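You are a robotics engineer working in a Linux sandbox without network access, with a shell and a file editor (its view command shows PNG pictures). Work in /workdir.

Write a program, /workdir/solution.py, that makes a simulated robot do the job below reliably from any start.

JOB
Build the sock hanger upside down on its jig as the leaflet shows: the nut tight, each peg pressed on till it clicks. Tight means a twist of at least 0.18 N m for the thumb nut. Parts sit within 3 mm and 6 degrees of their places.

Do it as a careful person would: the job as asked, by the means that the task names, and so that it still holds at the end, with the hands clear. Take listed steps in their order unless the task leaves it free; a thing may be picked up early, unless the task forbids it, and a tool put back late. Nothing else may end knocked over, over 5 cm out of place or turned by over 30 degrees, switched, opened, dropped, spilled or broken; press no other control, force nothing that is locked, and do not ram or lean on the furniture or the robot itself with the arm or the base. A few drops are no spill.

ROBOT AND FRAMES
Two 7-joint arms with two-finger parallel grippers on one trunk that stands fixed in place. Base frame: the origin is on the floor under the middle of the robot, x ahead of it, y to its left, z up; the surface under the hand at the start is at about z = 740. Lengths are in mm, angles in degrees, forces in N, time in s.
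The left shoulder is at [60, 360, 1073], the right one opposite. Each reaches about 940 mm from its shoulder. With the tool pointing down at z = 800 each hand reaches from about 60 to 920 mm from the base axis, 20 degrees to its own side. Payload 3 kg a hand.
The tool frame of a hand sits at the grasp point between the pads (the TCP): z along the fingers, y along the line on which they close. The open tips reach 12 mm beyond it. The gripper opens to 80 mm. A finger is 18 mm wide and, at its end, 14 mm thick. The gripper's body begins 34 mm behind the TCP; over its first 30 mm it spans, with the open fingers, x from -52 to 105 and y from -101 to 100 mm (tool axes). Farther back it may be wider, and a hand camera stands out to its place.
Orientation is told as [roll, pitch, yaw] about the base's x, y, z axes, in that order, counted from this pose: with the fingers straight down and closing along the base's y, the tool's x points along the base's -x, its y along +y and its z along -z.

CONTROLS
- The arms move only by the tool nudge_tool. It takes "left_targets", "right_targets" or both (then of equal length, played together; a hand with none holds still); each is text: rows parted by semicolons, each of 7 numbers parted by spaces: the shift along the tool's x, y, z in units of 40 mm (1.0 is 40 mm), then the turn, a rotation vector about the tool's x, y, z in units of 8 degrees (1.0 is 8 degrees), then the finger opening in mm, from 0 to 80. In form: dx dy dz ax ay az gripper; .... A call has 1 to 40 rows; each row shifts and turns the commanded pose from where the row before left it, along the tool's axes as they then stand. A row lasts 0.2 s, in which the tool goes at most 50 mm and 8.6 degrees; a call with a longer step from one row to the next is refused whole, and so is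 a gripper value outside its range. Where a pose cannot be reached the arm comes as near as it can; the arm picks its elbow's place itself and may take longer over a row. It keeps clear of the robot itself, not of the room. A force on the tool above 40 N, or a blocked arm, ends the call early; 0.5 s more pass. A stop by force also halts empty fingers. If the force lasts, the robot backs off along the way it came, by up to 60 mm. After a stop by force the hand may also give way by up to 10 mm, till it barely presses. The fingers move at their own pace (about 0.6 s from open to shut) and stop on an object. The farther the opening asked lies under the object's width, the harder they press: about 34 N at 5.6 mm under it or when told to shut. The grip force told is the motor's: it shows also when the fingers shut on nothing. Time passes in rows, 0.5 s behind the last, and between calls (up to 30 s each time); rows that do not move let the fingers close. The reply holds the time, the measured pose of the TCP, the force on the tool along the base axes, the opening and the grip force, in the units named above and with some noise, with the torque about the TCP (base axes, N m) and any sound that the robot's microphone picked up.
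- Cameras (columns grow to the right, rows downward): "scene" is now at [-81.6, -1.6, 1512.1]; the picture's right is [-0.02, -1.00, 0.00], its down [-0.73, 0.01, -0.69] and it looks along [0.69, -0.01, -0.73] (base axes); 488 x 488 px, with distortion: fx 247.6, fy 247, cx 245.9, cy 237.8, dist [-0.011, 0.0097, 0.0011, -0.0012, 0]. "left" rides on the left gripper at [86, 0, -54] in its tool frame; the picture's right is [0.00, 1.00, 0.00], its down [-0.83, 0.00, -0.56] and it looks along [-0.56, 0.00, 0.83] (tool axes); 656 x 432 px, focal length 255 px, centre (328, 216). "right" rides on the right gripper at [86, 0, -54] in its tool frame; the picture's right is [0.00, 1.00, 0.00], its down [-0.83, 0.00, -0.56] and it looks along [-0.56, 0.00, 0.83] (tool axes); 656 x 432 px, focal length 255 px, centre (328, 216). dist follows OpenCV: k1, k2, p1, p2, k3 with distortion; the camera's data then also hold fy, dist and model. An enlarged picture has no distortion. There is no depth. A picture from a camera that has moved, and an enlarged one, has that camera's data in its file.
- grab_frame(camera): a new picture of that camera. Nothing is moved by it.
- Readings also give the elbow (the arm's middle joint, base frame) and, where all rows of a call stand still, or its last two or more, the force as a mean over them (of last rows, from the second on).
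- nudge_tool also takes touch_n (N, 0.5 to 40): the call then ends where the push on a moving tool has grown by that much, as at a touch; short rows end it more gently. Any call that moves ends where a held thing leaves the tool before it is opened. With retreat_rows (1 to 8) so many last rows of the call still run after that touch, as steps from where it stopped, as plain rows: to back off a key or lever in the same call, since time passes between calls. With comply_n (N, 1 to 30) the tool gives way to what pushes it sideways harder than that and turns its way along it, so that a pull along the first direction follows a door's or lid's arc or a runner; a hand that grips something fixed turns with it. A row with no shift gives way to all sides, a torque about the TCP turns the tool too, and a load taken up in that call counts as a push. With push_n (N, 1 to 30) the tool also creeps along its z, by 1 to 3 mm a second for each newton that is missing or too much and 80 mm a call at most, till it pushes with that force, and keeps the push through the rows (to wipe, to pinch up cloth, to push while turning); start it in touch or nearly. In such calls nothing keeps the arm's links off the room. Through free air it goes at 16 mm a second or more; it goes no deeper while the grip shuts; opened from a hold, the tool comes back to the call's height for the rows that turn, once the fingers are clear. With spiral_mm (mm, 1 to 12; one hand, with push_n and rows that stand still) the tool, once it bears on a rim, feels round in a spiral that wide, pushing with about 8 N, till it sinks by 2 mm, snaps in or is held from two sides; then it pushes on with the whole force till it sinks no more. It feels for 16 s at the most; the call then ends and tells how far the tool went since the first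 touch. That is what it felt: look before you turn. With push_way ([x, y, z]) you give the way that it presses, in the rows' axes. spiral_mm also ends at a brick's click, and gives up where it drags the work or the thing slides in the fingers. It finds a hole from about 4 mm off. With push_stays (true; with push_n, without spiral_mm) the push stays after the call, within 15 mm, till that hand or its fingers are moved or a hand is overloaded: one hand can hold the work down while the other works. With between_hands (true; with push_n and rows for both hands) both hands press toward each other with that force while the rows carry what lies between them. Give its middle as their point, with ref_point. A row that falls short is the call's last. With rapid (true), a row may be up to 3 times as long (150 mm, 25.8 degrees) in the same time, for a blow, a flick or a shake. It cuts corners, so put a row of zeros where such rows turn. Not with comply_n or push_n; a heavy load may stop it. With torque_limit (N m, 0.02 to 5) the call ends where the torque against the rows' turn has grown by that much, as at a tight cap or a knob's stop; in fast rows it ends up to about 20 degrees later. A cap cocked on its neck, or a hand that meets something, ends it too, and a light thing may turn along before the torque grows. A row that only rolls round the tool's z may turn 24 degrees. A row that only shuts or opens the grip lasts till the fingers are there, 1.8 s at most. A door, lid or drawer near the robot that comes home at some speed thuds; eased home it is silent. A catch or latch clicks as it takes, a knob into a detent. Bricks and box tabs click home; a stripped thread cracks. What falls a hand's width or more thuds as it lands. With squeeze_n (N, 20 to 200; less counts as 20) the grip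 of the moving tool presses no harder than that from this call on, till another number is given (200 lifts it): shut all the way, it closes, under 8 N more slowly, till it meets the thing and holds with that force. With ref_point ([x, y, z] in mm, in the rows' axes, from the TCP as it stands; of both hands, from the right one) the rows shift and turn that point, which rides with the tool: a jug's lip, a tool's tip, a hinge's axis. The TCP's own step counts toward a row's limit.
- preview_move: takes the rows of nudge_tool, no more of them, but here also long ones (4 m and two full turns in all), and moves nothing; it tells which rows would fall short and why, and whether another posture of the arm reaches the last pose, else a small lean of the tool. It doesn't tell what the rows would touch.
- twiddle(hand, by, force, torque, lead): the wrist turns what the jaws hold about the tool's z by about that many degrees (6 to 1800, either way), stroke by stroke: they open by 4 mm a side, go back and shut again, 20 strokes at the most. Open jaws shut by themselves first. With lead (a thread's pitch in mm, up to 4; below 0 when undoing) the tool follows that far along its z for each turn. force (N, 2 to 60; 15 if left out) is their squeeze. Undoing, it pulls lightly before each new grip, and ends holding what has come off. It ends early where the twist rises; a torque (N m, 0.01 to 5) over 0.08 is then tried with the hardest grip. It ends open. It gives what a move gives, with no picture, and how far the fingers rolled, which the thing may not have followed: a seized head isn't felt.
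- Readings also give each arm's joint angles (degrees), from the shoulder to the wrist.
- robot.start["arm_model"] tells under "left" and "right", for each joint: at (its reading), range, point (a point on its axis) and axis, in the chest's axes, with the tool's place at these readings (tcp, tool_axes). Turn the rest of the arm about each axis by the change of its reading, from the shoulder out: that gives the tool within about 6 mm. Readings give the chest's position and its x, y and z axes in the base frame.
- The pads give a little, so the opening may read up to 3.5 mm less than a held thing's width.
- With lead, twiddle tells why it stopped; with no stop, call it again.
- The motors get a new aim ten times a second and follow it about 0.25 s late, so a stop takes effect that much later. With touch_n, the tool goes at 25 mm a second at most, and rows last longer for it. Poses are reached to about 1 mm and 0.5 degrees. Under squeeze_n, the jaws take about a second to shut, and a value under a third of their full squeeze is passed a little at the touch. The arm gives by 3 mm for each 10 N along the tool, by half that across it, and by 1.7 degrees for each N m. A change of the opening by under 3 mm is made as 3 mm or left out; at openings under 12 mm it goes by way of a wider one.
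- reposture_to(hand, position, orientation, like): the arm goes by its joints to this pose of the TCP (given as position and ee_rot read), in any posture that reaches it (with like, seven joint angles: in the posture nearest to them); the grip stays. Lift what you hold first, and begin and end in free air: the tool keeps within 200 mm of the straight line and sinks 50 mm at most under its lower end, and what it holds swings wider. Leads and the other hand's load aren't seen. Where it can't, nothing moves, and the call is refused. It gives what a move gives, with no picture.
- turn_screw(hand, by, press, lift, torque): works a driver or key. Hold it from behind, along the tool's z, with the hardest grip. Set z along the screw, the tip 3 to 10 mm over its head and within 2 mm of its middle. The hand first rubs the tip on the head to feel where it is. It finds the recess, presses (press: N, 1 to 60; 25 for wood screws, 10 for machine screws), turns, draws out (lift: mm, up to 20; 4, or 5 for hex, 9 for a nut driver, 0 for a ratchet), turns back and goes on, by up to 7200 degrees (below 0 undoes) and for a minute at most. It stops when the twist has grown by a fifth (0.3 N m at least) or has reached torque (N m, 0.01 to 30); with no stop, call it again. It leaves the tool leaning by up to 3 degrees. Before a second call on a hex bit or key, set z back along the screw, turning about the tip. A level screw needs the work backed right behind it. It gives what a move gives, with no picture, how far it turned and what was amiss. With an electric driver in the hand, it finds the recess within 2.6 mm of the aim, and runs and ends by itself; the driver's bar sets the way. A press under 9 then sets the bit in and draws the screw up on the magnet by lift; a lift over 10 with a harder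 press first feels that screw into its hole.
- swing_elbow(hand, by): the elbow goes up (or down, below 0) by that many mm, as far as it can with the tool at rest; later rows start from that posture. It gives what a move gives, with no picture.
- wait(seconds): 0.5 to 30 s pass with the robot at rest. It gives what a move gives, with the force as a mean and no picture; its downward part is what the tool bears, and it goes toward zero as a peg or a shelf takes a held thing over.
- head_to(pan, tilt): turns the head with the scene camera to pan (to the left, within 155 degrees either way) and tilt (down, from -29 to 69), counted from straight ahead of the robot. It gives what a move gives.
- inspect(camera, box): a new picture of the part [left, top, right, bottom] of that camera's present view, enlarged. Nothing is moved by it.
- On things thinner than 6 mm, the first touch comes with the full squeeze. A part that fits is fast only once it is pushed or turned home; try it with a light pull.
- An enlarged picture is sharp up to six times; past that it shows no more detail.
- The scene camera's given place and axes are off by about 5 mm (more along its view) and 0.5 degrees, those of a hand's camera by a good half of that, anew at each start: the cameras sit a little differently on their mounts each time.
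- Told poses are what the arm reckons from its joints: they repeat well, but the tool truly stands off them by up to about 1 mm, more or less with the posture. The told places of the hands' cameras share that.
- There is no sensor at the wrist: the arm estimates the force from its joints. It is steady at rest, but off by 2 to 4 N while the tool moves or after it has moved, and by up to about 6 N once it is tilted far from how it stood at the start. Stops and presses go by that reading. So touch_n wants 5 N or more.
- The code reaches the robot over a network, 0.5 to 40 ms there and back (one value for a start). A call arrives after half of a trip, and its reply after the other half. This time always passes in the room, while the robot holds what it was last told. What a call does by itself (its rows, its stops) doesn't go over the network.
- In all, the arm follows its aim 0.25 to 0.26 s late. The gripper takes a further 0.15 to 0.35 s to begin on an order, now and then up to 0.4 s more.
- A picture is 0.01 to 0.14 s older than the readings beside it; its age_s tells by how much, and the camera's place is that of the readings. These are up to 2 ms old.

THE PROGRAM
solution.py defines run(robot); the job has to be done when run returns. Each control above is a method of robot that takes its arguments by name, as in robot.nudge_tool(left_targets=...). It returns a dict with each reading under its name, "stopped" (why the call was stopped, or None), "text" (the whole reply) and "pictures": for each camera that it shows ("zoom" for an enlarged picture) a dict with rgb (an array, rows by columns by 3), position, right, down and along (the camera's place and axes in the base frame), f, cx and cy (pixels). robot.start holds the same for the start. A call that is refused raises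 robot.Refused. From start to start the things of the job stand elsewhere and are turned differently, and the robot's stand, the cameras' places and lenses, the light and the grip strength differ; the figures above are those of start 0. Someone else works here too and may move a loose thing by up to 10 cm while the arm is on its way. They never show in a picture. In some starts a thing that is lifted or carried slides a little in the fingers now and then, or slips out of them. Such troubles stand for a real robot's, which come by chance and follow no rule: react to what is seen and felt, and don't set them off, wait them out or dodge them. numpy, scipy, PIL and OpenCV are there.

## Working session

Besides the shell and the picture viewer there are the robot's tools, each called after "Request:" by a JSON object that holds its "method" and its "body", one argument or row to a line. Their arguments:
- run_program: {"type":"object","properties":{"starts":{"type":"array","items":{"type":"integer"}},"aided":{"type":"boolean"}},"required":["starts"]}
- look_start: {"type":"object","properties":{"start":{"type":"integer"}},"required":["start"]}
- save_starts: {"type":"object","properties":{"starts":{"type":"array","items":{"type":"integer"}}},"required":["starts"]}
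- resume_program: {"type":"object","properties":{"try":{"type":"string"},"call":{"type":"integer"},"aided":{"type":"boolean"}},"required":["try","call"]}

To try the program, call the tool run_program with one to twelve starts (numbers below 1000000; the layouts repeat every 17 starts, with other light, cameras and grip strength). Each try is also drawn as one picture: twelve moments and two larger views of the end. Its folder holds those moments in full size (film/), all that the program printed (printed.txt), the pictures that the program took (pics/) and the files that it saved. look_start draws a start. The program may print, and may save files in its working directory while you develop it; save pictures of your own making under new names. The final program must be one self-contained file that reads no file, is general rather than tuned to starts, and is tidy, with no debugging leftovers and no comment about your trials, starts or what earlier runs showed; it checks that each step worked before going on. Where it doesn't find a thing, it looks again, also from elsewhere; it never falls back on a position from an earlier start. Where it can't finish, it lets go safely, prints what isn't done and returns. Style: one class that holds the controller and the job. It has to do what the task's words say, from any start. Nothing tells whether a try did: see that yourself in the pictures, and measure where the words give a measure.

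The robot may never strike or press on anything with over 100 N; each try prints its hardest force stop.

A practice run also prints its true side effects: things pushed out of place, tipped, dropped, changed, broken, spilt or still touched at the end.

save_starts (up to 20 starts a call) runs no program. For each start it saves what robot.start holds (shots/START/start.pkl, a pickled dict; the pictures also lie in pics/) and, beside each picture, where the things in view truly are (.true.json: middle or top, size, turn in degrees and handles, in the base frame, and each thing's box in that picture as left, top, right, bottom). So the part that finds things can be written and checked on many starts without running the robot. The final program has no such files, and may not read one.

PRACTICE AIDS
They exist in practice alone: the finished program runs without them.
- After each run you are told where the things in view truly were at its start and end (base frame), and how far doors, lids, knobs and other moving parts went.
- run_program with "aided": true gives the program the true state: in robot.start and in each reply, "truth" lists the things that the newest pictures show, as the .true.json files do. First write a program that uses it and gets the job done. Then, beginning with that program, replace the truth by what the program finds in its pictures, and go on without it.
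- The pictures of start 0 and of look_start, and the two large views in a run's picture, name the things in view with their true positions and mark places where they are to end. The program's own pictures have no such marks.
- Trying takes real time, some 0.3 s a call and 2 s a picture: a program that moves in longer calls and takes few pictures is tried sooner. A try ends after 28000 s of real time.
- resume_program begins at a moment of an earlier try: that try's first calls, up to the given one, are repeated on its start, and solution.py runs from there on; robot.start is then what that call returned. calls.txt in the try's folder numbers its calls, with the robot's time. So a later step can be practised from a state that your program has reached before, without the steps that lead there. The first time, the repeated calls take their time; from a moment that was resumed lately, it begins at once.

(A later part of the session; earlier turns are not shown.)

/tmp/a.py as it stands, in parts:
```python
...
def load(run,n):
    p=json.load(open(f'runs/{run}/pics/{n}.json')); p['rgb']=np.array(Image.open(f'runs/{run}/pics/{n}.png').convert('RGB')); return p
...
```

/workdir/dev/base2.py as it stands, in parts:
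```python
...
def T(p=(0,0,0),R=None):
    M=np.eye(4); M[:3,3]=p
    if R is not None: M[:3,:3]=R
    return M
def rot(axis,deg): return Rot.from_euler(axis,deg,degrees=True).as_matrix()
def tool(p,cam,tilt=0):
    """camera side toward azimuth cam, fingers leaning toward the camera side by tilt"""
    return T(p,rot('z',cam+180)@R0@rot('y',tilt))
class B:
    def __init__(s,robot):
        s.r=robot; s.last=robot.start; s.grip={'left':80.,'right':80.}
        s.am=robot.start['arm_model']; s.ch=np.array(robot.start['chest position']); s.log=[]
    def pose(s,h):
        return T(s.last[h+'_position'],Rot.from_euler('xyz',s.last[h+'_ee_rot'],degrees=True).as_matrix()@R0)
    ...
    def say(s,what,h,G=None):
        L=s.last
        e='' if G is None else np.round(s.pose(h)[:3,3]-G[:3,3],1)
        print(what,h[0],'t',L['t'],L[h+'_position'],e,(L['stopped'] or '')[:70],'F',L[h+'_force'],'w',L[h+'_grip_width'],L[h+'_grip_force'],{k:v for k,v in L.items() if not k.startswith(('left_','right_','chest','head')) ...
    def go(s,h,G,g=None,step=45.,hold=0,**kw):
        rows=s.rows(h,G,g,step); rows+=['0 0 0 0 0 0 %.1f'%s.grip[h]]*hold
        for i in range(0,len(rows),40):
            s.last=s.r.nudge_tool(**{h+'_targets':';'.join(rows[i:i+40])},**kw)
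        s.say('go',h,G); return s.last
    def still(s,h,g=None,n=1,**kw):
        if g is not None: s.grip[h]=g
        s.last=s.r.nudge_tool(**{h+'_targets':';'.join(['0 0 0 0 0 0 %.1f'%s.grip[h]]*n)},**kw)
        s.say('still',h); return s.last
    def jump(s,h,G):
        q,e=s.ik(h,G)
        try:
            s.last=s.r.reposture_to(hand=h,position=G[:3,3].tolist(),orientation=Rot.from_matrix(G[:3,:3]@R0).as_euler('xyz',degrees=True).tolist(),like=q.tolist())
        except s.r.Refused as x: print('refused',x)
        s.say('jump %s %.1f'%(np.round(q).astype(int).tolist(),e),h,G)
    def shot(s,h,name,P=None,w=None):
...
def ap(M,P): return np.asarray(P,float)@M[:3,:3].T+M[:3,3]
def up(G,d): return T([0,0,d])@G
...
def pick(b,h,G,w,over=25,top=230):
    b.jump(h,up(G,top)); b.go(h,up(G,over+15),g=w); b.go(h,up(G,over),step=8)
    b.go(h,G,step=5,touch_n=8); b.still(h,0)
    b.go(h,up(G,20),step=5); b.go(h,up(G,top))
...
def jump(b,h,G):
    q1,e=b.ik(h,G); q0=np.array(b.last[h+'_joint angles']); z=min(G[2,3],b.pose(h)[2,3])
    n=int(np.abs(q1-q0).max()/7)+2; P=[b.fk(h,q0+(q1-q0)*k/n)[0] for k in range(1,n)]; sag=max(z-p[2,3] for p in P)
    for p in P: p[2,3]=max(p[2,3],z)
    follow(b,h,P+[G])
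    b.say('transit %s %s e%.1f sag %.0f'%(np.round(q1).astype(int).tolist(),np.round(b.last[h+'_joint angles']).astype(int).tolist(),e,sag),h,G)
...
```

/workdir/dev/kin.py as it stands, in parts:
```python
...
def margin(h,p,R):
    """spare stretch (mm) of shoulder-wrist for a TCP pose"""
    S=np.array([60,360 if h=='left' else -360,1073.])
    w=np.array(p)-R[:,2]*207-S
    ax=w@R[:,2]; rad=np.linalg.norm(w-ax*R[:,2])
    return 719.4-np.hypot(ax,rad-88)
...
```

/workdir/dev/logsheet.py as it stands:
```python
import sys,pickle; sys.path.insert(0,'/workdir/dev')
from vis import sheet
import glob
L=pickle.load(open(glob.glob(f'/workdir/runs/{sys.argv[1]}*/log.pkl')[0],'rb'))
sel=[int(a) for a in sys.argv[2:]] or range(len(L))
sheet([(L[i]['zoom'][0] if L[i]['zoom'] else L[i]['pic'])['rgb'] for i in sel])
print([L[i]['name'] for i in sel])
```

View /tmp/m.png

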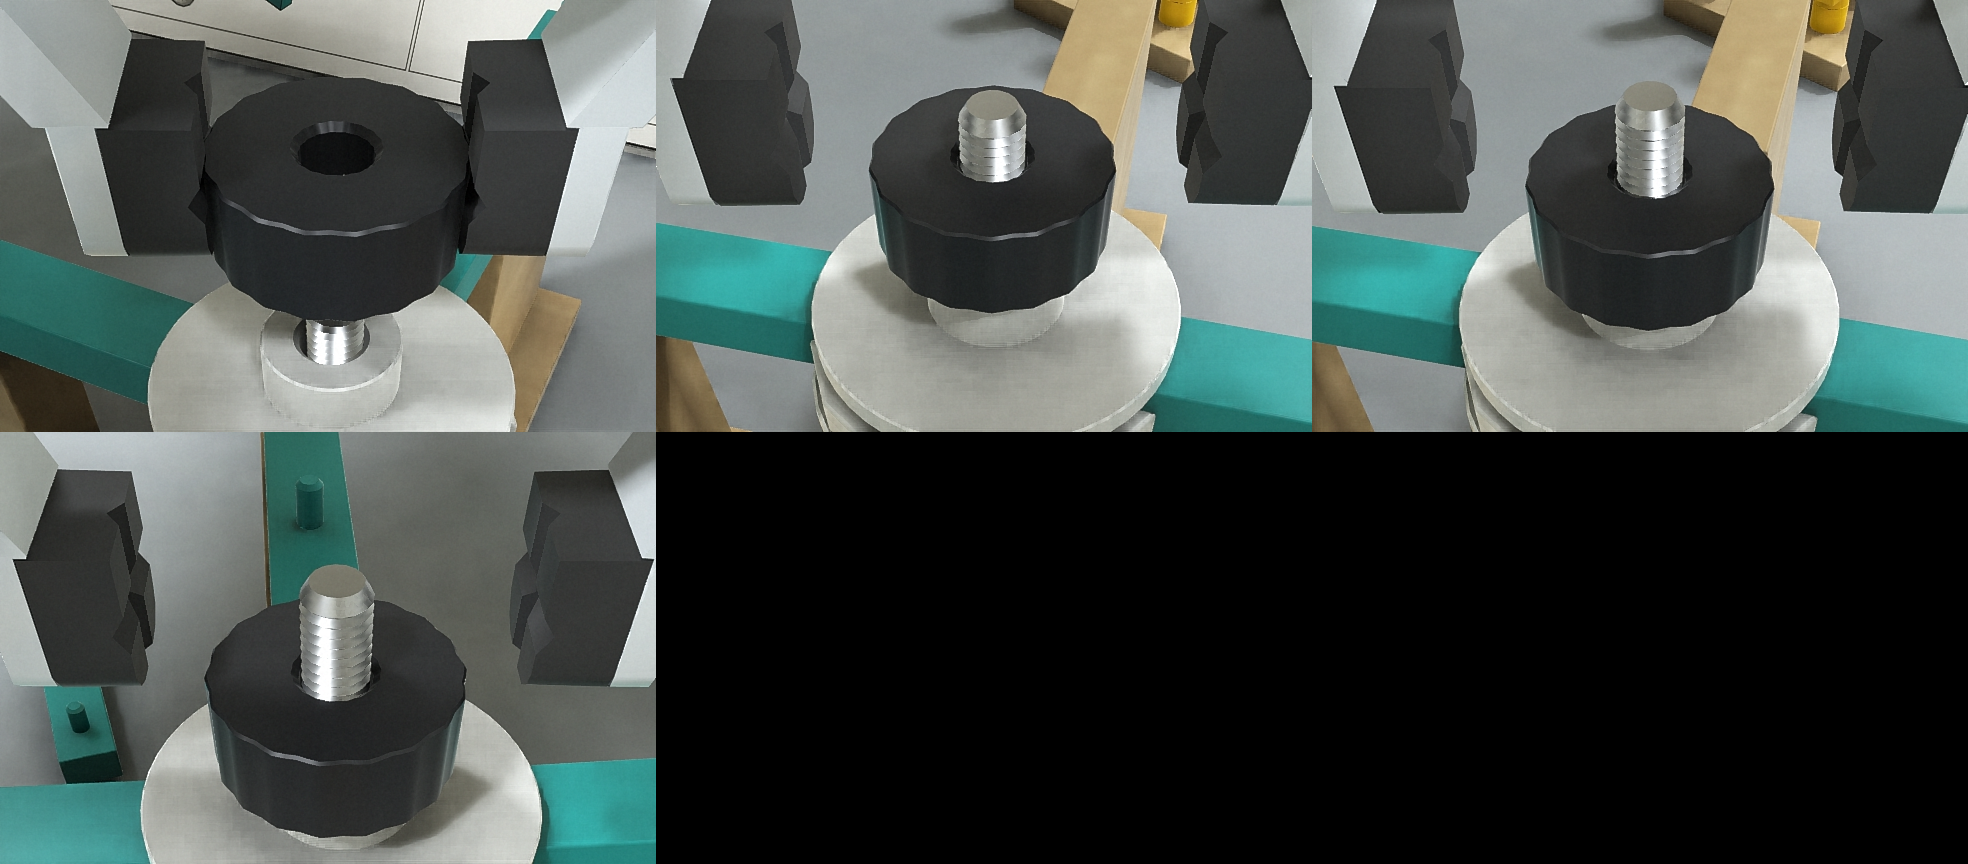

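```bash
cd /workdir; sed -i "s|s.am=robot.start\['arm_model'\]|s.am=robot.start['arm_model']|" dev/base2.py; cp dev/base2.py solution.py; cat >> solution.py <<'EOF'
def run(robot):
    b=B(robot)
    h='right'; b.grip[h]=0
    g=tool([0,0,13],180)
    G=T([775.2,-20.5,861],rot('z',25))@g
    b.go(h,up(G,6),step=5)
    b.go(h,up(G,-24),step=2,touch_n=6)
    def tr():
        o=b.shot(h,'tw',[775,-20,850],200)
        print([(t['name'],t['centre'],t['yaw'],t['tilt']) for t in o['truth'] if 'nut' in t['name'] or 'hub' in t['name']],b.last['right_wrist_torque'],b.last['right_ee_rot'])
    tr()
    for i in range(8):
        b.last=robot.twiddle(hand=h,by=1080,force=15,torque=0.24,lead=1.25)
        b.say('tw',h); tr()
        if 'twist' in (b.last['stopped'] or ''): break
    print(b.last['text'][-700:])
    for tq in (0.24,0.3,0.4,0.5,0.6,0.8,1.0):
        b.last=robot.twiddle(hand=h,by=180,force=15,torque=tq,lead=1.25)
        b.say('tq %.2f'%tq,h); tr()
EOF
```

```text
(no output)
```

Request:
{"method": "resume_program", "body": {
  "try": "010_start0",
  "call": 110,
  "aided": true
}}

```text
start 0: the program ran to its end; ended at 515 s after 34 calls; force stops 0; side effects: none; picture: runs/012_start0/film.png
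truly, at the start (base frame, mm): hanger arm middle [607.0, 252.0, 749.0], turned -80.0 degrees; hanger arm middle [699.0, 127.0, 749.0], turned -76.0 degrees; hanger arm middle [746.0, 263.0, 749.0], turned -90.0 degrees; hanger arm middle [803.0, 126.0, 749.0], turned -82.0 degrees; clamp disc middle [881.0, 286.0, 746.0], turned -101.0 degrees; yellow hanger peg middle [765.0, -262.0, 779.0], turned -117.0 degrees; blue hanger peg middle [777.0, -335.0, 779.0], turned -117.0 degrees; yellow hanger peg middle [724.0, -342.0, 779.0], turned -117.0 degrees; blue hanger peg middle [805.0, -282.0, 779.0], turned -117.0 degrees; yellow hanger peg middle [750.0, -389.0, 779.0], turned -117.0 degrees; blue hanger peg middle [752.0, -288.0, 779.0], turned -117.0 degrees; yellow hanger peg middle [791.0, -308.0, 779.0], turned -117.0 degrees; blue hanger peg middle [711.0, -369.0, 779.0], turned -117.0 degrees; thumb nut middle [895.0, 129.0, 746.0], turned -77.0 degrees; red hanger peg middle [738.0, -315.0, 779.0], turned -117.0 degrees; hanger hub middle [775.0, -20.0, 806.0], turned -90.0 degrees
truly, at the end (base frame, mm): hanger arm middle [706.0, -22.0, 825.0], turned -180.0 degrees; hanger arm middle [698.0, 128.0, 749.0], turned -76.0 degrees; hanger arm middle [844.0, -22.0, 825.0], turned 0.0 degrees; hanger arm middle [775.0, 46.0, 825.0], turned 90.0 degrees; clamp disc middle [775.0, -21.0, 832.0], turned -123.0 degrees; yellow hanger peg middle [765.0, -262.0, 779.0], turned -117.0 degrees; thumb nut middle [775.0, -22.0, 844.0], turned -134.0 degrees; hanger hub middle [775.0, -22.0, 806.0], turned -91.0 degrees; leaflet middle [1092.0, 56.0, 873.0], turned -88.0 degrees; peg board middle [758.0, -325.0, 749.0], turned -117.0 degrees
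5, 2.7, 131.9, 0.7, 55.9, -5.2]
left_elbow: [94.9, 360.9, 1398.0]
right_position: [774.6, -22.3, 854.2]
right_ee_rot: [-0.4, -0.2, 54.6]
right_force: [1.4, 0.5, 1.2]
right_mean force: [1.4, 0.52, 1.15]
right_wrist_torque: [-0.19, 0.09, -0.04]
right_grip_width: 45.2
right_grip_force: 0.1
right_joint angles: [20.6, 62.6, 9.0, 52.6, -9.2, 65.1, -26.0]
right_elbow: [353.0, -236.3, 1145.8]
chest position: [-0.2, 0.1, 1073.0]
chest axes: [[1.0, 0.0, 0.0], [0.0, 1.0, 0.0], [0.0, 0.0, 1.0]]
head pan, tilt: [-1.1, 46.7]
fingers rolled: 260.0
strokes: 4
stopped: the twist at the wrist rose to the torque asked for
tq 0.24 r t 383.4 [774.4, -22.5, 854.2]  the twist at the wrist rose to the torque asked for F [1.1, -1.3, 2.5] w 45.2 0.0 {'fingers rolled': 12.0, 'strokes': 2}
[('thumb nut', [775.0, -22.0, 844.0], -114.0, 0), ('hanger hub', [775.0, -22.0, 806.0], -89.0, 0)] [0.12, 0.07, -0.04] [-0.2, -0.2, 36.0]
tq 0.30 r t 397.2 [774.3, -22.1, 854.2]  the twist at the wrist rose to the torque asked for F [0.3, 1.6, 1.5] w 45.2 0.0 {'fingers rolled': 12.0, 'strokes': 2}
[('thumb nut', [775.0, -22.0, 844.0], -115.0, 0), ('hanger hub', [775.0, -22.0, 806.0], -89.0, 0)] [-0.2, 0.02, -0.02] [0.0, -0.2, 12.5]
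tq 0.40 r t 419.1 [775.7, -22.1, 854.1]   F [-1.7, 0.4, 1.7] w 45.0 0.1 {'fingers rolled': 180.0, 'strokes': 3}
[('thumb nut', [775.0, -22.0, 844.0], -120.0, 0), ('hanger hub', [775.0, -22.0, 806.0], -91.0, 0)] [-0.08, -0.18, -0.1] [-0.1, -0.1, 12.8]
tq 0.50 r t 457.2 [775.1, -21.7, 854.8]  the twist at the wrist rose to the torque asked for F [0.2, 0.1, 2.7] w 44.8 0.1 {'fingers rolled': 104.0, 'strokes': 5}
[('thumb nut', [775.0, -23.0, 844.0], -130.0, 0), ('hanger hub', [775.0, -23.0, 806.0], -89.0, 0)] [0.0, 0.0, 0.01] [-0.3, -0.1, 90.3]
tq 0.60 r t 477.4 [775.2, -21.6, 854.6]   F [0.6, 0.4, 2.3] w 45.0 0.0 {'fingers rolled': 180.0, 'strokes': 3}
[('thumb nut', [775.0, -23.0, 844.0], -133.0, 0), ('hanger hub', [775.0, -23.0, 806.0], -91.0, 0)] [0.01, 0.06, 0.0] [0.0, -0.1, 90.5]
tq 0.80 r t 496.6 [775.5, -21.5, 855.0]   F [0.2, 0.0, 0.6] w 45.0 0.0 {'fingers rolled': 180.0, 'strokes': 3}
[('thumb nut', [775.0, -22.0, 844.0], -134.0, 0), ('hanger hub', [775.0, -22.0, 806.0], -91.0, 0)] [-0.11, -0.04, -0.03] [0.2, -0.3, 90.7]
tq 1.00 r t 515.2 [775.0, -20.7, 854.9]   F [0.3, 0.0, 2.7] w 45.0 0.0 {'fingers rolled': 180.0, 'strokes': 3}
[('thumb nut', [775.0, -22.0, 844.0], -134.0, 0), ('hanger hub', [775.0, -22.0, 806.0], -91.0, 0)] [-0.06, 0.0, -0.07] [0.1, 0.1, 90.3]
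```

```bash
cd /workdir; grep -v '^left_\|^right_' runs/012_start0/printed.txt | cut -c1-400 | tail -n 42
```

```text
go r t 199.1 [776.0, -20.1, 880.3] [0.8 0.4 0.3]  F [0.2, 1.6, 0.8] w 29.1 34.3 {}
go r t 202.5 [774.8, -20.8, 859.2] [-0.4 -0.3  9.2] stopped in row 14 (right hand): the force on the tool changed by as mu F [0.7, -0.9, 1.9] w 29.1 34.0 {}
[('thumb nut', [774.0, -21.0, 852.0], -98.0, 0), ('hanger hub', [775.0, -21.0, 806.0], -90.0, 0)] [0.09, -0.07, 0.0] [0.1, -0.1, 25.1]
tw r t 268.0 [775.0, -22.3, 856.7]   F [-0.2, 2.1, 1.2] w 45.2 0.1 {'fingers rolled': 1000.0, 'strokes': 7}
[('thumb nut', [775.0, -22.0, 848.0], -14.0, 0), ('hanger hub', [775.0, -22.0, 806.0], -91.0, 0)] [-0.32, -0.01, -0.04] [0.7, -0.2, -75.3]
tw r t 332.4 [774.2, -21.9, 854.7]   F [0.9, 0.3, 2.3] w 45.0 0.1 {'fingers rolled': 900.0, 'strokes': 6}
[('thumb nut', [775.0, -22.0, 845.0], 169.0, 0), ('hanger hub', [775.0, -22.0, 806.0], -91.0, 0)] [-0.1, 0.11, -0.08] [0.0, -0.5, -75.4]
tw r t 369.8 [774.6, -22.3, 854.2]  the twist at the wrist rose to the torque asked for F [1.4, 0.5, 1.2] w 45.2 0.1 {'fingers rolled': 260.0, 'strokes': 4}
[('thumb nut', [775.0, -22.0, 844.0], -111.0, 0), ('hanger hub', [775.0, -22.0, 806.0], -89.0, 0)] [-0.19, 0.09, -0.04] [-0.4, -0.2, 54.6]
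0.05, 0.2, -0.21]
chest position: [-0.2, 0.1, 1073.0]
chest axes: [[1.0, 0.0, 0.0], [0.0, 1.0, 0.0], [0.0, 0.0, 1.0]]
head pan, tilt: [-1.1, 46.7]
fingers rolled: 260.0
strokes: 4
stopped: the twist at the wrist rose to the torque asked for
tq 0.24 r t 383.4 [774.4, -22.5, 854.2]  the twist at the wrist rose to the torque asked for F [1.1, -1.3, 2.5] w 45.2 0.0 {'fingers rolled': 12.0, 'strokes': 2}
[('thumb nut', [775.0, -22.0, 844.0], -114.0, 0), ('hanger hub', [775.0, -22.0, 806.0], -89.0, 0)] [0.12, 0.07, -0.04] [-0.2, -0.2, 36.0]
tq 0.30 r t 397.2 [774.3, -22.1, 854.2]  the twist at the wrist rose to the torque asked for F [0.3, 1.6, 1.5] w 45.2 0.0 {'fingers rolled': 12.0, 'strokes': 2}
[('thumb nut', [775.0, -22.0, 844.0], -115.0, 0), ('hanger hub', [775.0, -22.0, 806.0], -89.0, 0)] [-0.2, 0.02, -0.02] [0.0, -0.2, 12.5]
tq 0.40 r t 419.1 [775.7, -22.1, 854.1]   F [-1.7, 0.4, 1.7] w 45.0 0.1 {'fingers rolled': 180.0, 'strokes': 3}
[('thumb nut', [775.0, -22.0, 844.0], -120.0, 0), ('hanger hub', [775.0, -22.0, 806.0], -91.0, 0)] [-0.08, -0.18, -0.1] [-0.1, -0.1, 12.8]
tq 0.50 r t 457.2 [775.1, -21.7, 854.8]  the twist at the wrist rose to the torque asked for F [0.2, 0.1, 2.7] w 44.8 0.1 {'fingers rolled': 104.0, 'strokes': 5}
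[('thumb nut', [775.0, -23.0, 844.0], -130.0, 0), ('hanger hub', [775.0, -23.0, 806.0], -89.0, 0)] [0.0, 0.0, 0.01] [-0.3, -0.1, 90.3]
tq 0.60 r t 477.4 [775.2, -21.6, 854.6]   F [0.6, 0.4, 2.3] w 45.0 0.0 {'fingers rolled': 180.0, 'strokes': 3}
[('thumb nut', [775.0, -23.0, 844.0], -133.0, 0), ('hanger hub', [775.0, -23.0, 806.0], -91.0, 0)] [0.01, 0.06, 0.0] [0.0, -0.1, 90.5]
tq 0.80 r t 496.6 [775.5, -21.5, 855.0]   F [0.2, 0.0, 0.6] w 45.0 0.0 {'fingers rolled': 180.0, 'strokes': 3}
[('thumb nut', [775.0, -22.0, 844.0], -134.0, 0), ('hanger hub', [775.0, -22.0, 806.0], -91.0, 0)] [-0.11, -0.04, -0.03] [0.2, -0.3, 90.7]
tq 1.00 r t 515.2 [775.0, -20.7, 854.9]   F [0.3, 0.0, 2.7] w 45.0 0.0 {'fingers rolled': 180.0, 'strokes': 3}
[('thumb nut', [775.0, -22.0, 844.0], -134.0, 0), ('hanger hub', [775.0, -22.0, 806.0], -91.0, 0)] [-0.06, 0.0, -0.07] [0.1, 0.1, 90.3]
```

```bash
cd /workdir; tail -n 36 runs/012_start0/calls.txt | cut -c1-120; ls shots shots/0 shots/0/pics; python3 - <<'EOF'
import json,glob,sys,numpy as np
sys.path.insert(0,'dev')
from kin import margin
from base2 import *
for s in range(17):
    th={}
    for f in glob.glob(f'shots/{s}/pics/*.true.json'):
        d=json.load(open(f)); d=d if isinstance(d,list) else d['things']
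        for t in d: th[t['name'],tuple(t['centre'])]=t
    out=[]
    for t in th.values():
        if 'hanger peg' in t['name']:
            p=[*t['centre'][:2],802]
            m=lambda tl:max(margin('right',p,tool(p,t['yaw']+a,tl)[:3,:3]) for a in(0,180))
            out.append('%s%d/%d/%d'%(t['name'][0],m(0),m(22),m(38)))
            y=t['yaw']
    print(s,y,sorted(out))
EOF
```

```text
109 197.9 s grab_frame
110 197.9 s inspect
111 199.1 s nudge_tool
112 202.5 s nudge_tool
113 202.5 s grab_frame
114 202.6 s inspect
115 268.0 s twiddle
116 268.1 s grab_frame
117 268.1 s inspect
118 332.4 s twiddle
119 332.4 s grab_frame
120 332.4 s inspect
121 369.8 s twiddle
122 369.8 s grab_frame
123 369.8 s inspect
124 383.4 s twiddle
125 383.4 s grab_frame
126 383.4 s inspect
127 397.2 s twiddle
128 397.2 s grab_frame
129 397.2 s inspect
130 419.1 s twiddle
131 419.1 s grab_frame
132 419.1 s inspect
133 457.2 s twiddle
134 457.3 s grab_frame
135 457.3 s inspect
136 477.4 s twiddle
137 477.4 s grab_frame
138 477.4 s inspect
139 496.6 s twiddle
140 496.6 s grab_frame
141 496.6 s inspect
142 515.2 s twiddle
143 515.3 s grab_frame
144 515.3 s inspect
shots:
0
1
10
1000
11
12
13
14
15
16
17
2
3
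34
4
5
54321
6
7
8
9

shots/0:
pics
start.pkl

shots/0/pics:
000_left.json
000_left.png
000_left.true.json
000_right.json
000_right.png
000_right.true.json
000_scene.json
000_scene.png
000_scene.true.json
0 -117.0 ['b108/141/155', 'b152/178/187', 'b55/89/103', 'b86/116/128', 'r124/155/167', 'y113/137/146', 'y139/168/178', 'y71/103/116', 'y92/127/143']
1 -118.0 ['b148/184/199', 'b181/212/224', 'b201/236/250', 'b248/276/284', 'r218/251/263', 'y165/199/212', 'y183/221/236', 'y210/235/243', 'y234/264/274']
2 -65.0 ['b141/156/158', 'b156/165/163', 'b161/183/190', 'b191/204/205', 'r182/199/201', 'y120/141/148', 'y149/161/161', 'y172/192/196', 'y199/208/206']
3 -58.0 ['b127/151/159', 'b75/100/109', 'b86/117/130', 'b97/117/123', 'r114/140/150', 'y100/129/140', 'y138/160/166', 'y47/77/90', 'y86/109/117']
4 -95.0 ['b127/138/138', 'b138/143/139', 'b176/184/182', 'b188/186/176', 'r182/187/182', 'y133/141/139', 'y144/142/133', 'y170/182/182', 'y185/186/180']
5 -93.0 ['b100/96/87', 'b44/52/50', 'b52/54/49', 'b92/98/94', 'r96/98/93', 'y49/54/51', 'y56/53/44', 'y87/95/94', 'y99/98/90']
6 -122.0 ['b135/174/190', 'b24/68/89', 'b63/104/122', 'b77/121/140', 'r97/139/158', 'y101/137/153', 'y117/158/175', 'y45/87/106', 'y55/101/122']
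7 -99.0 ['b113/127/129', 'b127/135/132', 'b163/174/174', 'b179/180/173', 'r170/178/175', 'y121/132/131', 'y135/136/130', 'y155/169/171', 'y175/180/175']
8 -87.0 ['b180/194/195', 'b194/201/198', 'b230/241/240', 'b246/246/237', 'r237/244/241', 'y188/198/197', 'y202/202/194', 'y222/237/238', 'y242/245/239']
9 -118.0 ['b144/180/196', 'b177/209/222', 'b196/232/246', 'b245/273/283', 'r214/248/260', 'y161/195/209', 'y177/216/232', 'y207/233/242', 'y230/261/272']
10 -89.0 ['b25/28/23', 'b29/26/17', 'b71/70/63', 'b71/71/64', 'r73/70/60', 'y27/26/19', 'y27/27/20', 'y69/72/67', 'y73/69/59']
11 -87.0 ['b110/107/98', 'b110/108/100', 'b150/153/147', 'b154/149/138', 'r154/151/141', 'y106/109/104', 'y110/105/95', 'y152/151/142', 'y152/152/144']
12 -81.0 ['b125/130/125', 'b133/127/116', 'b88/86/78', 'b89/86/78', 'r131/129/120', 'y129/130/124', 'y132/130/120', 'y82/86/82', 'y89/84/73']
13 -94.0 ['b113/123/123', 'b150/164/165', 'b167/171/165', 'b99/115/119', 'r156/167/166', 'y107/120/122', 'y123/127/122', 'y141/158/161', 'y162/169/166']
14 -67.0 ['b22/49/59', 'b24/40/43', 'b5/26/33', 'b56/75/81', 'r47/68/75', 'y-16/8/18', 'y15/33/38', 'y35/59/68', 'y66/82/86']
15 -82.0 ['b140/144/140', 'b146/143/134', 'b187/188/181', 'b190/187/178', 'r190/187/178', 'y144/145/138', 'y146/144/134', 'y184/188/183', 'y191/185/173']
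16 -104.0 ['b117/133/137', 'b149/169/174', 'b175/186/185', 'b97/119/125', 'r158/175/179', 'y107/126/131', 'y132/142/141', 'y138/160/168', 'y168/182/183']
```

```bash
cd /workdir; cp dev/base2.py solution.py; cat >> solution.py <<'EOF'
def run(robot):
    b=B(robot); h='right'; b.grip[h]=45
    b.go(h,up(b.pose(h),120))
    def tr(P):
        o=b.shot(h,'tw',P,220)
        print([(t['name'],t['centre'],t['yaw'],t['tilt'],t['foot_top_z']) for t in o['truth'] if ('peg' in t['name'] and t['centre'][2]>800) or 'hub' in t['name']])
    H=T([775.2,-22.2,0],rot('z',0.5))
    for (x,y),t,(r,a),z in [((738,-315),0,(0,-90),861),((724,-342),0,(74,180),833.5),((765,-262),25,(74,0),833.5),((711,-369),40,(118,0),833.5)]:
        g=tool([0,0,52],0,t)
        pick(b,h,T([x,y,750.4],rot('z',-117))@g,22,top=200)
        P=H@T(R=rot('z',a))@T([r,0,z]); G=P@g
        b.jump(h,up(G,110)); b.go(h,up(G,15),hold=1); tr(ap(P,[0,0,10]))
        b.go(h,up(G,5),step=5)
        b.go(h,up(G,-16),step=2,touch_n=6)
        print('  first touch at',b.pose(h)[2,3]-G[2,3]); tr(ap(P,[0,0,10]))
        for k in range(9):
            b.go(h,up(b.pose(h),-2.5),hold=2); print('   dz %.1f'%(b.pose(h)[2,3]-G[2,3]),b.last['right_mean force'])
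            if b.last.get('heard') or b.last['stopped']: break
        for k in range(2):
            b.go(h,up(b.pose(h),-2.5),hold=2); print('   dz %.1f'%(b.pose(h)[2,3]-G[2,3]),b.last['right_mean force'])
        tr(ap(P,[0,0,10]))
        b.still(h,24); b.go(h,up(G,30)); tr(ap(P,[0,0,10])); b.go(h,up(G,110))
EOF
```

```text
(no output)
```

Request:
{"method": "resume_program", "body": {
  "try": "012_start0",
  "call": 123,
  "aided": true
}}

```text
start 0: the program ran to its end; ended at 506 s after 125 calls; force stops 0; side effects: none; picture: runs/013_start0/film.png
truly, at the start (base frame, mm): hanger arm middle [607.0, 252.0, 749.0], turned -80.0 degrees; hanger arm middle [699.0, 127.0, 749.0], turned -76.0 degrees; hanger arm middle [746.0, 263.0, 749.0], turned -90.0 degrees; hanger arm middle [803.0, 126.0, 749.0], turned -82.0 degrees; clamp disc middle [881.0, 286.0, 746.0], turned -101.0 degrees; yellow hanger peg middle [765.0, -262.0, 779.0], turned -117.0 degrees; blue hanger peg middle [777.0, -335.0, 779.0], turned -117.0 degrees; yellow hanger peg middle [724.0, -342.0, 779.0], turned -117.0 degrees; blue hanger peg middle [805.0, -282.0, 779.0], turned -117.0 degrees; yellow hanger peg middle [750.0, -389.0, 779.0], turned -117.0 degrees; blue hanger peg middle [752.0, -288.0, 779.0], turned -117.0 degrees; yellow hanger peg middle [791.0, -308.0, 779.0], turned -117.0 degrees; blue hanger peg middle [711.0, -369.0, 779.0], turned -117.0 degrees; thumb nut middle [895.0, 129.0, 746.0], turned -77.0 degrees; red hanger peg middle [738.0, -315.0, 779.0], turned -117.0 degrees; hanger hub middle [775.0, -20.0, 806.0], turned -90.0 degrees
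truly, at the end (base frame, mm): hanger arm middle [707.0, -22.0, 825.0], turned -179.0 degrees; hanger arm middle [698.0, 128.0, 749.0], turned -76.0 degrees; hanger arm middle [844.0, -20.0, 825.0], turned 2.0 degrees; hanger arm middle [774.0, 47.0, 825.0], turned 92.0 degrees; clamp disc middle [775.0, -21.0, 832.0], turned -122.0 degrees; yellow hanger peg middle [849.0, -20.0, 855.0], turned 1.0 degrees; blue hanger peg middle [777.0, -335.0, 779.0], turned -117.0 degrees; yellow hanger peg middle [702.0, -22.0, 855.0], turned -179.0 degrees; blue hanger peg middle [804.0, -281.0, 779.0], turned -117.0 degrees; yellow hanger peg middle [750.0, -388.0, 779.0], turned -117.0 degrees; blue hanger peg middle [752.0, -288.0, 779.0], turned -117.0 degrees; yellow hanger peg middle [791.0, -308.0, 779.0], turned -117.0 degrees; blue hanger peg middle [893.0, -18.0, 855.0], turned 1.0 degrees; thumb nut middle [775.0, -21.0, 844.0], turned -113.0 degrees; red hanger peg middle [773.0, -21.0, 881.0], turned -90.0 degrees; hanger hub middle [775.0, -21.0, 806.0], turned -90.0 degrees
775.0, -21.0, 806.0], -91.0, 0, [751.0, 861.0])]
go r t 487.2 [893.4, -21.0, 891.0] [0.2 0.2 0.5]  F [0.0, -0.4, 2.6] w 11.6 33.8 {}
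go r t 488.7 [893.4, -20.9, 886.8] [ 0.2  0.3 17.3] stopped in row 5 (right hand): the force on the tool changed by as muc F [0.2, 0.1, 6.3] w 11.6 33.9 {}
  first touch at 1.2999999999999545
[('yellow hanger peg', [849.0, -20.0, 855.0], 1.0, 1, [826.0, 884.0]), ('blue hanger peg', [893.0, -21.0, 863.0], 1.0, 0, [834.0, 892.0]), ('hanger hub', [775.0, -21.0, 806.0], -90.0, 0, [751.0, 861.0])]
go r t 489.9 [893.6, -20.9, 886.7] [0.2 0.  2.4]  F [0.0, -0.2, 8.9] w 11.6 34.0 {}
   dz 1.2 [-0.2, -0.28, 8.84]
go r t 491.1 [893.4, -20.8, 886.7] [-0.2  0.1  2.5]  F [2.5, 0.2, 12.5] w 11.6 34.3 {}
   dz 1.2 [2.41, 0.25, 12.54]
go r t 492.2 [893.8, -20.4, 886.6] [0.4 0.4 2.4]  F [-0.4, 0.5, 13.3] w 11.6 34.2 {}
   dz 1.1 [-0.62, 0.35, 13.33]
go r t 493.3 [893.5, -20.5, 886.6] [-0.3 -0.1  2.5]  F [0.3, 0.5, 16.5] w 11.6 33.5 {}
   dz 1.1 [0.36, 0.35, 16.47]
go r t 494.5 [893.6, -20.4, 886.6] [0.1 0.1 2.5]  F [-1.9, -0.9, 18.9] w 11.6 34.2 {}
   dz 1.1 [-1.99, -1.07, 18.47]
go r t 495.6 [893.4, -20.4, 886.7] [-0.2  0.   2.6]  F [-2.6, -1.4, 22.6] w 11.6 33.8 {}
   dz 1.2 [-2.81, -1.51, 22.51]
go r t 496.8 [893.5, -20.2, 886.7] [0.1 0.2 2.5]  F [-4.0, -2.1, 24.9] w 11.6 33.8 {}
   dz 1.2 [-3.87, -2.16, 24.93]
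go r t 497.9 [893.6, -19.9, 886.7] [0.1 0.3 2.5]  F [-5.3, -3.0, 28.4] w 11.6 33.9 {}
   dz 1.2 [-5.46, -3.12, 28.45]
go r t 499.0 [893.4, -18.8, 878.5] [-0.2  1.1 -5.7]  F [-0.7, -1.8, 23.0] w 11.6 34.1 {'heard': 'snap'}
   dz -7.0 [-0.74, -1.77, 23.01]
go r t 500.2 [893.5, -18.7, 878.5] [0.1 0.1 2.5]  F [-2.6, -2.9, 26.8] w 11.6 34.2 {}
   dz -7.0 [-2.8, -2.96, 26.64]
go r t 501.3 [893.4, -18.8, 878.5] [-0.1 -0.1  2.5]  F [-3.0, -1.9, 29.4] w 11.6 34.2 {}
   dz -7.0 [-2.92, -1.97, 29.31]
[('yellow hanger peg', [850.0, -20.0, 855.0], 1.0, 1, [826.0, 884.0]), ('blue hanger peg', [893.0, -19.0, 855.0], 1.0, 0, [826.0, 884.0]), ('hanger hub', [775.0, -21.0, 806.0], -90.0, 0, [751.0, 861.0])]
still r t 503.4 [893.4, -18.5, 878.5]   F [-0.2, -1.9, 5.2] w 23.6 0.1 {}
go r t 504.3 [893.6, -23.9, 896.5] [  0.4  -2.7 -19. ]  F [1.2, 0.4, 3.2] w 23.6 0.0 {}
[('yellow hanger peg', [849.0, -20.0, 855.0], 1.0, 0, [826.0, 884.0]), ('blue hanger peg', [893.0, -18.0, 855.0], 1.0, 0, [826.0, 884.0]), ('hanger hub', [775.0, -21.0, 806.0], -90.0, 0, [751.0, 861.0])]
go r t 505.5 [892.7, -21.5, 995.1] [-0.5 -0.3 -0.4]  F [0.3, 0.9, 3.4] w 23.6 0.2 {}
```

```bash
cd /workdir; cut -c1-260 runs/013_start0/printed.txt | grep -v '^transit' | awk '/^go/ && !/stopped|heard/ {next} {print}'; python3 dev/logsheet.py 013
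```

```text
still r t 378.3 [738.5, -315.0, 802.7]   F [0.1, 1.2, -0.5] w 11.6 34.4 {}
[('red hanger peg', [776.0, -23.0, 905.0], -89.0, 0, [876.0, 934.0]), ('hanger hub', [775.0, -22.0, 806.0], -89.0, 0, [751.0, 861.0])]
go r t 390.1 [774.9, -22.0, 910.4] [-0.3  0.2 13.4] stopped in row 8 (right hand): the force on the tool changed by as muc F [-0.1, -0.7, 3.1] w 11.6 33.9 {}
  first touch at -2.6000000000000227
[('red hanger peg', [775.0, -22.0, 887.0], -90.0, 1, [858.0, 916.0]), ('hanger hub', [775.0, -22.0, 806.0], -89.0, 0, [751.0, 861.0])]
   dz -2.6 [-1.08, -1.21, 6.19]
   dz -2.7 [-2.14, -1.76, 10.45]
   dz -3.6 [-2.36, -0.56, 12.43]
   dz -4.1 [-3.38, -1.23, 14.5]
   dz -4.6 [-3.83, -1.97, 17.69]
go r t 397.0 [775.6, -21.6, 904.6] [-0.1  0.  -1.3]  F [-4.3, -0.9, 13.5] w 11.8 34.5 {'heard': 'snap'}
   dz -8.4 [-4.4, -0.99, 13.58]
   dz -8.4 [-5.18, -0.38, 17.45]
   dz -8.4 [-6.4, -1.23, 21.55]
[('red hanger peg', [776.0, -22.0, 881.0], -90.0, 1, [852.0, 910.0]), ('hanger hub', [775.0, -22.0, 806.0], -90.0, 0, [751.0, 861.0])]
still r t 401.2 [775.7, -21.6, 904.6]   F [-0.4, 1.6, 1.8] w 23.6 0.0 {}
[('red hanger peg', [775.0, -22.0, 881.0], -90.0, 1, [852.0, 910.0]), ('hanger hub', [775.0, -21.0, 806.0], -90.0, 0, [751.0, 861.0])]
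still r t 411.8 [724.8, -342.2, 802.7]   F [0.5, -0.7, 3.8] w 11.8 34.0 {}
[('yellow hanger peg', [700.0, -23.0, 877.0], 180.0, 1, [847.0, 906.0]), ('red hanger peg', [775.0, -22.0, 881.0], -90.0, 1, [852.0, 910.0]), ('hanger hub', [775.0, -21.0, 806.0], -90.0, 0, [751.0, 861.0])]
go r t 422.2 [701.3, -23.3, 885.4] [ 0.1 -0.5 15.9] stopped in row 6 (right hand): the force on the tool changed by as muc F [-0.5, 1.3, 3.4] w 11.8 34.0 {}
  first touch at -0.10000000000002274
[('yellow hanger peg', [701.0, -23.0, 862.0], -180.0, 1, [833.0, 891.0]), ('red hanger peg', [775.0, -21.0, 881.0], -90.0, 1, [852.0, 910.0]), ('hanger hub', [775.0, -21.0, 806.0], -90.0, 0, [751.0, 861.0])]
   dz -0.3 [-1.99, 0.4, 7.71]
   dz -0.6 [-2.89, 0.14, 11.03]
   dz -1.3 [-3.54, -0.24, 14.14]
   dz -1.7 [-4.76, -0.92, 17.28]
   dz -2.7 [-3.54, -1.35, 19.06]
   dz -3.3 [-4.57, -2.03, 23.2]
go r t 430.2 [702.7, -22.5, 878.5] [ 0.6  0.2 -1.2]  F [-5.4, -2.2, 20.1] w 11.8 33.8 {'heard': 'snap'}
   dz -7.0 [-5.47, -2.14, 21.34]
   dz -7.0 [-6.47, -2.67, 23.04]
   dz -7.0 [-8.37, -3.64, 28.06]
[('yellow hanger peg', [702.0, -22.0, 855.0], -179.0, 1, [826.0, 884.0]), ('red hanger peg', [776.0, -21.0, 881.0], -90.0, 1, [852.0, 910.0]), ('hanger hub', [775.0, -21.0, 806.0], -90.0, 0, [751.0, 861.0])]
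still r t 434.6 [703.0, -22.3, 878.6]   F [-0.8, 0.1, 1.7] w 23.8 0.0 {}
[('yellow hanger peg', [702.0, -22.0, 855.0], -179.0, 1, [826.0, 884.0]), ('red hanger peg', [775.0, -21.0, 881.0], -90.0, 1, [852.0, 910.0]), ('hanger hub', [775.0, -21.0, 806.0], -90.0, 0, [751.0, 861.0])]
still r t 444.6 [764.9, -261.9, 802.6]   F [-0.9, 0.3, 4.0] w 11.6 34.2 {}
[('yellow hanger peg', [849.0, -22.0, 876.0], 1.0, 1, [847.0, 906.0]), ('yellow hanger peg', [702.0, -22.0, 855.0], -179.0, 1, [826.0, 884.0]), ('red hanger peg', [775.0, -21.0, 881.0], -90.0, 1, [852.0, 910.0]), ('hanger hub', [775.0, -21.0, 806.0], -90.0, 0,
go r t 455.6 [849.8, -20.9, 884.4] [ 0.6  0.7 14.9] stopped in row 7 (right hand): the force on the tool changed by as muc F [0.9, -0.6, 4.7] w 11.6 34.2 {}
  first touch at -1.1000000000000227
[('yellow hanger peg', [849.0, -21.0, 861.0], 1.0, 1, [832.0, 890.0]), ('red hanger peg', [775.0, -22.0, 881.0], -91.0, 1, [852.0, 910.0]), ('hanger hub', [775.0, -21.0, 806.0], -91.0, 0, [751.0, 861.0])]
   dz -1.2 [0.64, -0.84, 7.03]
   dz -1.3 [-0.24, -1.38, 10.84]
   dz -1.9 [-1.38, -1.01, 13.94]
   dz -2.8 [-0.94, -0.01, 15.01]
   dz -3.7 [-1.75, -1.69, 18.55]
go r t 462.5 [849.8, -20.8, 878.2] [-0.2  0.  -1.1]  F [2.4, -0.3, 16.3] w 11.6 34.2 {'heard': 'snap'}
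   dz -7.3 [1.31, -0.03, 15.82]
   dz -7.3 [-1.67, -1.44, 20.26]
   dz -7.3 [-2.74, -1.96, 22.93]
[('yellow hanger peg', [850.0, -20.0, 855.0], 1.0, 1, [826.0, 884.0]), ('red hanger peg', [774.0, -21.0, 881.0], -91.0, 5, [852.0, 911.0]), ('hanger hub', [775.0, -21.0, 806.0], -91.0, 0, [751.0, 861.0])]
still r t 466.7 [849.9, -20.4, 878.0]   F [1.3, -0.9, 4.0] w 23.6 0.0 {}
[('yellow hanger peg', [849.0, -20.0, 855.0], 1.0, 1, [826.0, 884.0]), ('red hanger peg', [773.0, -21.0, 881.0], -91.0, 5, [852.0, 911.0]), ('hanger hub', [775.0, -21.0, 806.0], -91.0, 0, [751.0, 861.0])]
still r t 478.4 [711.1, -369.1, 803.1]   F [1.0, 0.0, 2.8] w 11.6 33.2 {}
[('yellow hanger peg', [849.0, -20.0, 855.0], 1.0, 1, [826.0, 884.0]), ('blue hanger peg', [893.0, -21.0, 875.0], 1.0, 0, [846.0, 905.0]), ('hanger hub', [775.0, -21.0, 806.0], -91.0, 0, [751.0, 861.0])]
go r t 488.7 [893.4, -20.9, 886.8] [ 0.2  0.3 17.3] stopped in row 5 (right hand): the force on the tool changed by as muc F [0.2, 0.1, 6.3] w 11.6 33.9 {}
  first touch at 1.2999999999999545
[('yellow hanger peg', [849.0, -20.0, 855.0], 1.0, 1, [826.0, 884.0]), ('blue hanger peg', [893.0, -21.0, 863.0], 1.0, 0, [834.0, 892.0]), ('hanger hub', [775.0, -21.0, 806.0], -90.0, 0, [751.0, 861.0])]
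   dz 1.2 [-0.2, -0.28, 8.84]
   dz 1.2 [2.41, 0.25, 12.54]
   dz 1.1 [-0.62, 0.35, 13.33]
   dz 1.1 [0.36, 0.35, 16.47]
   dz 1.1 [-1.99, -1.07, 18.47]
   dz 1.2 [-2.81, -1.51, 22.51]
   dz 1.2 [-3.87, -2.16, 24.93]
   dz 1.2 [-5.46, -3.12, 28.45]
go r t 499.0 [893.4, -18.8, 878.5] [-0.2  1.1 -5.7]  F [-0.7, -1.8, 23.0] w 11.6 34.1 {'heard': 'snap'}
   dz -7.0 [-0.74, -1.77, 23.01]
   dz -7.0 [-2.8, -2.96, 26.64]
   dz -7.0 [-2.92, -1.97, 29.31]
[('yellow hanger peg', [850.0, -20.0, 855.0], 1.0, 1, [826.0, 884.0]), ('blue hanger peg', [893.0, -19.0, 855.0], 1.0, 0, [826.0, 884.0]), ('hanger hub', [775.0, -21.0, 806.0], -90.0, 0, [751.0, 861.0])]
still r t 503.4 [893.4, -18.5, 878.5]   F [-0.2, -1.9, 5.2] w 23.6 0.1 {}
[('yellow hanger peg', [849.0, -20.0, 855.0], 1.0, 0, [826.0, 884.0]), ('blue hanger peg', [893.0, -18.0, 855.0], 1.0, 0, [826.0, 884.0]), ('hanger hub', [775.0, -21.0, 806.0], -90.0, 0, [751.0, 861.0])]
['tw', 'tw', 'tw', 'tw', 'tw', 'tw', 'tw', 'tw', 'tw', 'tw', 'tw', 'tw', 'tw', 'tw', 'tw', 'tw']
```

```bash
cd /workdir; python3 - <<'EOF'
import sys,numpy as np
sys.path.insert(0,'dev')
from kin import margin
from base2 import *
def clear(G,pts):
    q=ap(np.linalg.inv(G),pts); out=1e9
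    for lo,hi in [((-52,-16,-84),(-30,16,-47)),((-20,-100,-100),(20,100,-34)),((-32,-100,-100),(32,100,-50)),((-44,-44,-200),(44,44,-100))]:
        d=np.maximum(np.array(lo)-q,q-np.array(hi)); dd=np.where((d>0).any(1),np.linalg.norm(d.clip(0),axis=1),d.max(1)); out=min(out,dd.min())
    return out
def peg(x,y,z,yaw):
    p=np.array([[a*w,b*5.7,h] for h in np.linspace(12,57.4,20) for w in[np.interp(h,[12,55.7,57.4],[9,4.5,1])] for a in(-1,0,1) for b in(-1,1)])
    return ap(T([x,y,z],rot('z',yaw)),p)
red=peg(775,-20,852,90)
for name,r,a in[('+x in',74,0),('+y in',74,90),('-x in',74,180),('-y in',74,-90),('+x out',118,0),('+y out',118,90),('-x out',118,180),('-y out',118,-90)]:
    P=T([775,-20,826],rot('z',a))@T([r,0,0])
    obs=red if r<100 else np.vstack([red,peg(*ap(P,[-44,0,0]),a)])
    for dz in(-5,0,3):
        print(name,dz,' '.join('%d:%d/%.0f'%(t,margin('right',G[:3,3],G[:3,:3]),clear(G,obs)) for t in ((0,5,10,14,16,18,20,22,25) if r<100 else (0,20,25,28,31,34,37,40)) for G in[P@tool([0,0,57.4+dz],0,t)]))
EOF
grep -n 'transit' runs/013_start0/printed.txt | cut -c1-150
```

```text
+x in -5 0:-51/23 5:-35/17 10:-19/11 14:-8/7 16:-2/5 18:2/3 20:7/2 22:12/-0 25:20/-3
+x in 0 0:-51/27 5:-35/20 10:-19/14 14:-8/10 16:-2/7 18:2/5 20:8/3 22:13/2 25:20/-1
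+x in 3 0:-52/29 5:-35/23 10:-19/17 14:-8/12 16:-2/10 18:2/7 20:8/5 22:13/3 25:20/0
+y in -5 0:-18/25 5:-10/19 10:-1/13 14:4/9 16:7/7 18:10/5 20:13/3 22:15/2 25:19/-1
+y in 0 0:-19/29 5:-10/23 10:-1/17 14:4/12 16:7/10 18:10/7 20:13/5 22:15/4 25:19/1
+y in 3 0:-19/32 5:-10/26 10:-1/19 14:4/15 16:7/12 18:10/10 20:13/7 22:16/5 25:19/2
-x in -5 0:81/23 5:65/17 10:48/11 14:34/7 16:27/5 18:20/3 20:13/2 22:6/-0 25:-3/-3
-x in 0 0:81/27 5:65/20 10:48/14 14:34/10 16:27/7 18:20/5 20:13/3 22:6/2 25:-3/-1
-x in 3 0:81/29 5:65/23 10:48/17 14:34/12 16:27/10 18:20/7 20:13/5 22:6/3 25:-4/0
-y in -5 0:44/25 5:37/19 10:30/13 14:25/9 16:22/7 18:19/5 20:15/3 22:12/2 25:8/-1
-y in 0 0:44/29 5:37/23 10:30/17 14:24/12 16:21/10 18:18/7 20:15/5 22:12/4 25:8/1
-y in 3 0:44/32 5:37/26 10:30/19 14:24/15 16:21/12 18:18/10 20:15/7 22:12/5 25:8/2
+x out -5 0:-92/37 20:-32/24 25:-19/20 28:-13/18 31:-7/16 34:-1/14 37:3/12 40:7/10
+x out 0 0:-92/41 20:-31/28 25:-19/25 28:-12/23 31:-6/21 34:-1/19 37:3/16 40:8/14
+x out 3 0:-92/44 20:-31/31 25:-19/27 28:-12/25 31:-6/23 34:0/21 37:4/19 40:8/17
+y out -5 0:-41/37 20:-7/24 25:0/20 28:3/18 31:7/16 34:10/14 37:13/12 40:16/10
+y out 0 0:-41/41 20:-6/28 25:0/25 28:4/23 31:7/21 34:11/19 37:14/16 40:16/14
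+y out 3 0:-41/44 20:-6/31 25:0/27 28:4/25 31:7/23 34:11/21 37:14/19 40:17/17
-x out -5 0:120/37 20:53/24 25:36/20 28:25/18 31:15/16 34:5/14 37:-4/12 40:-14/10
-x out 0 0:120/41 20:53/28 25:35/25 28:25/23 31:15/21 34:5/19 37:-4/16 40:-14/14
-x out 3 0:120/44 20:52/31 25:35/27 28:25/25 31:15/23 34:5/21 37:-5/19 40:-14/17
-y out -5 0:58/37 20:33/24 25:26/20 28:22/18 31:18/16 34:14/14 37:9/12 40:5/10
-y out 0 0:58/41 20:33/28 25:26/25 28:22/23 31:18/21 34:14/19 37:9/16 40:5/14
-y out 3 0:58/44 20:33/31 25:26/27 28:22/25 31:18/23 34:14/21 37:9/19 40:5/17
2:transit [8, 27, -5, 92, 3, 62, -61] [-4, 27, 9, 92, -5, 62, -57] e0.0 sag -5 r t 373.2 [738.2, -313.7, 1002.3] [ 0.2  1.3 -0.1]  F [0.3, 1.9, 2.0] w
9:transit [25, 60, 1, 31, -1, 88, -65] [22, 62, 12, 28, -11, 90, -63] e1.2 sag -5 r t 384.8 [774.9, -22.3, 1023.4] [-0.3 -0.1  0.4]  F [-0.2, -0.7, 2.
37:transit [0, 24, 2, 96, -1, 60, -61] [4, 24, -3, 96, 1, 60, -62] e0.0 sag -5 r t 406.4 [723.7, -341.7, 1002.4] [-0.3  0.3  0. ]  F [0.6, 1.6, 1.8] w
44:transit [29, 36, -2, 78, 1, 66, 27] [31, 36, -5, 78, 3, 66, 25] e0.0 sag -1 r t 418.1 [701.3, -22.5, 996.7] [0.1 0.3 1.2]  F [1.4, 1.4, 1.7] w 11.8
74:transit [19, 48, -11, 57, -12, 92, -51] [16, 47, -5, 57, -16, 92, -49] e0.0 sag 3 r t 439.6 [764.8, -261.0, 1003.7] [-0.2  1.   1.3]  F [0.4, 1.0, 
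81:transit [29, 55, -9, 52, -4, 50, -153] [16, 56, 17, 52, -29, 53, -144] e0.0 sag 9 r t 451.3 [849.1, -21.6, 996.3] [-0.1 -0.   0.8]  F [0.3, -0.1, 2
109:transit [20, 38, -15, 77, -23, 90, -52] [17, 37, -11, 78, -26, 90, -51] e0.0 sag 25 r t 473.4 [711.9, -368.9, 1003.5] [0.9 0.1 1.1]  F [2.0, 0.0, 
116:transit [30, 62, -14, 48, -9, 35, -147] [18, 62, 12, 47, -38, 39, -138] e0.0 sag 22 r t 484.8 [892.3, -20.4, 996.4] [-0.9  0.8  0.9]  F [-0.1, -0.
```

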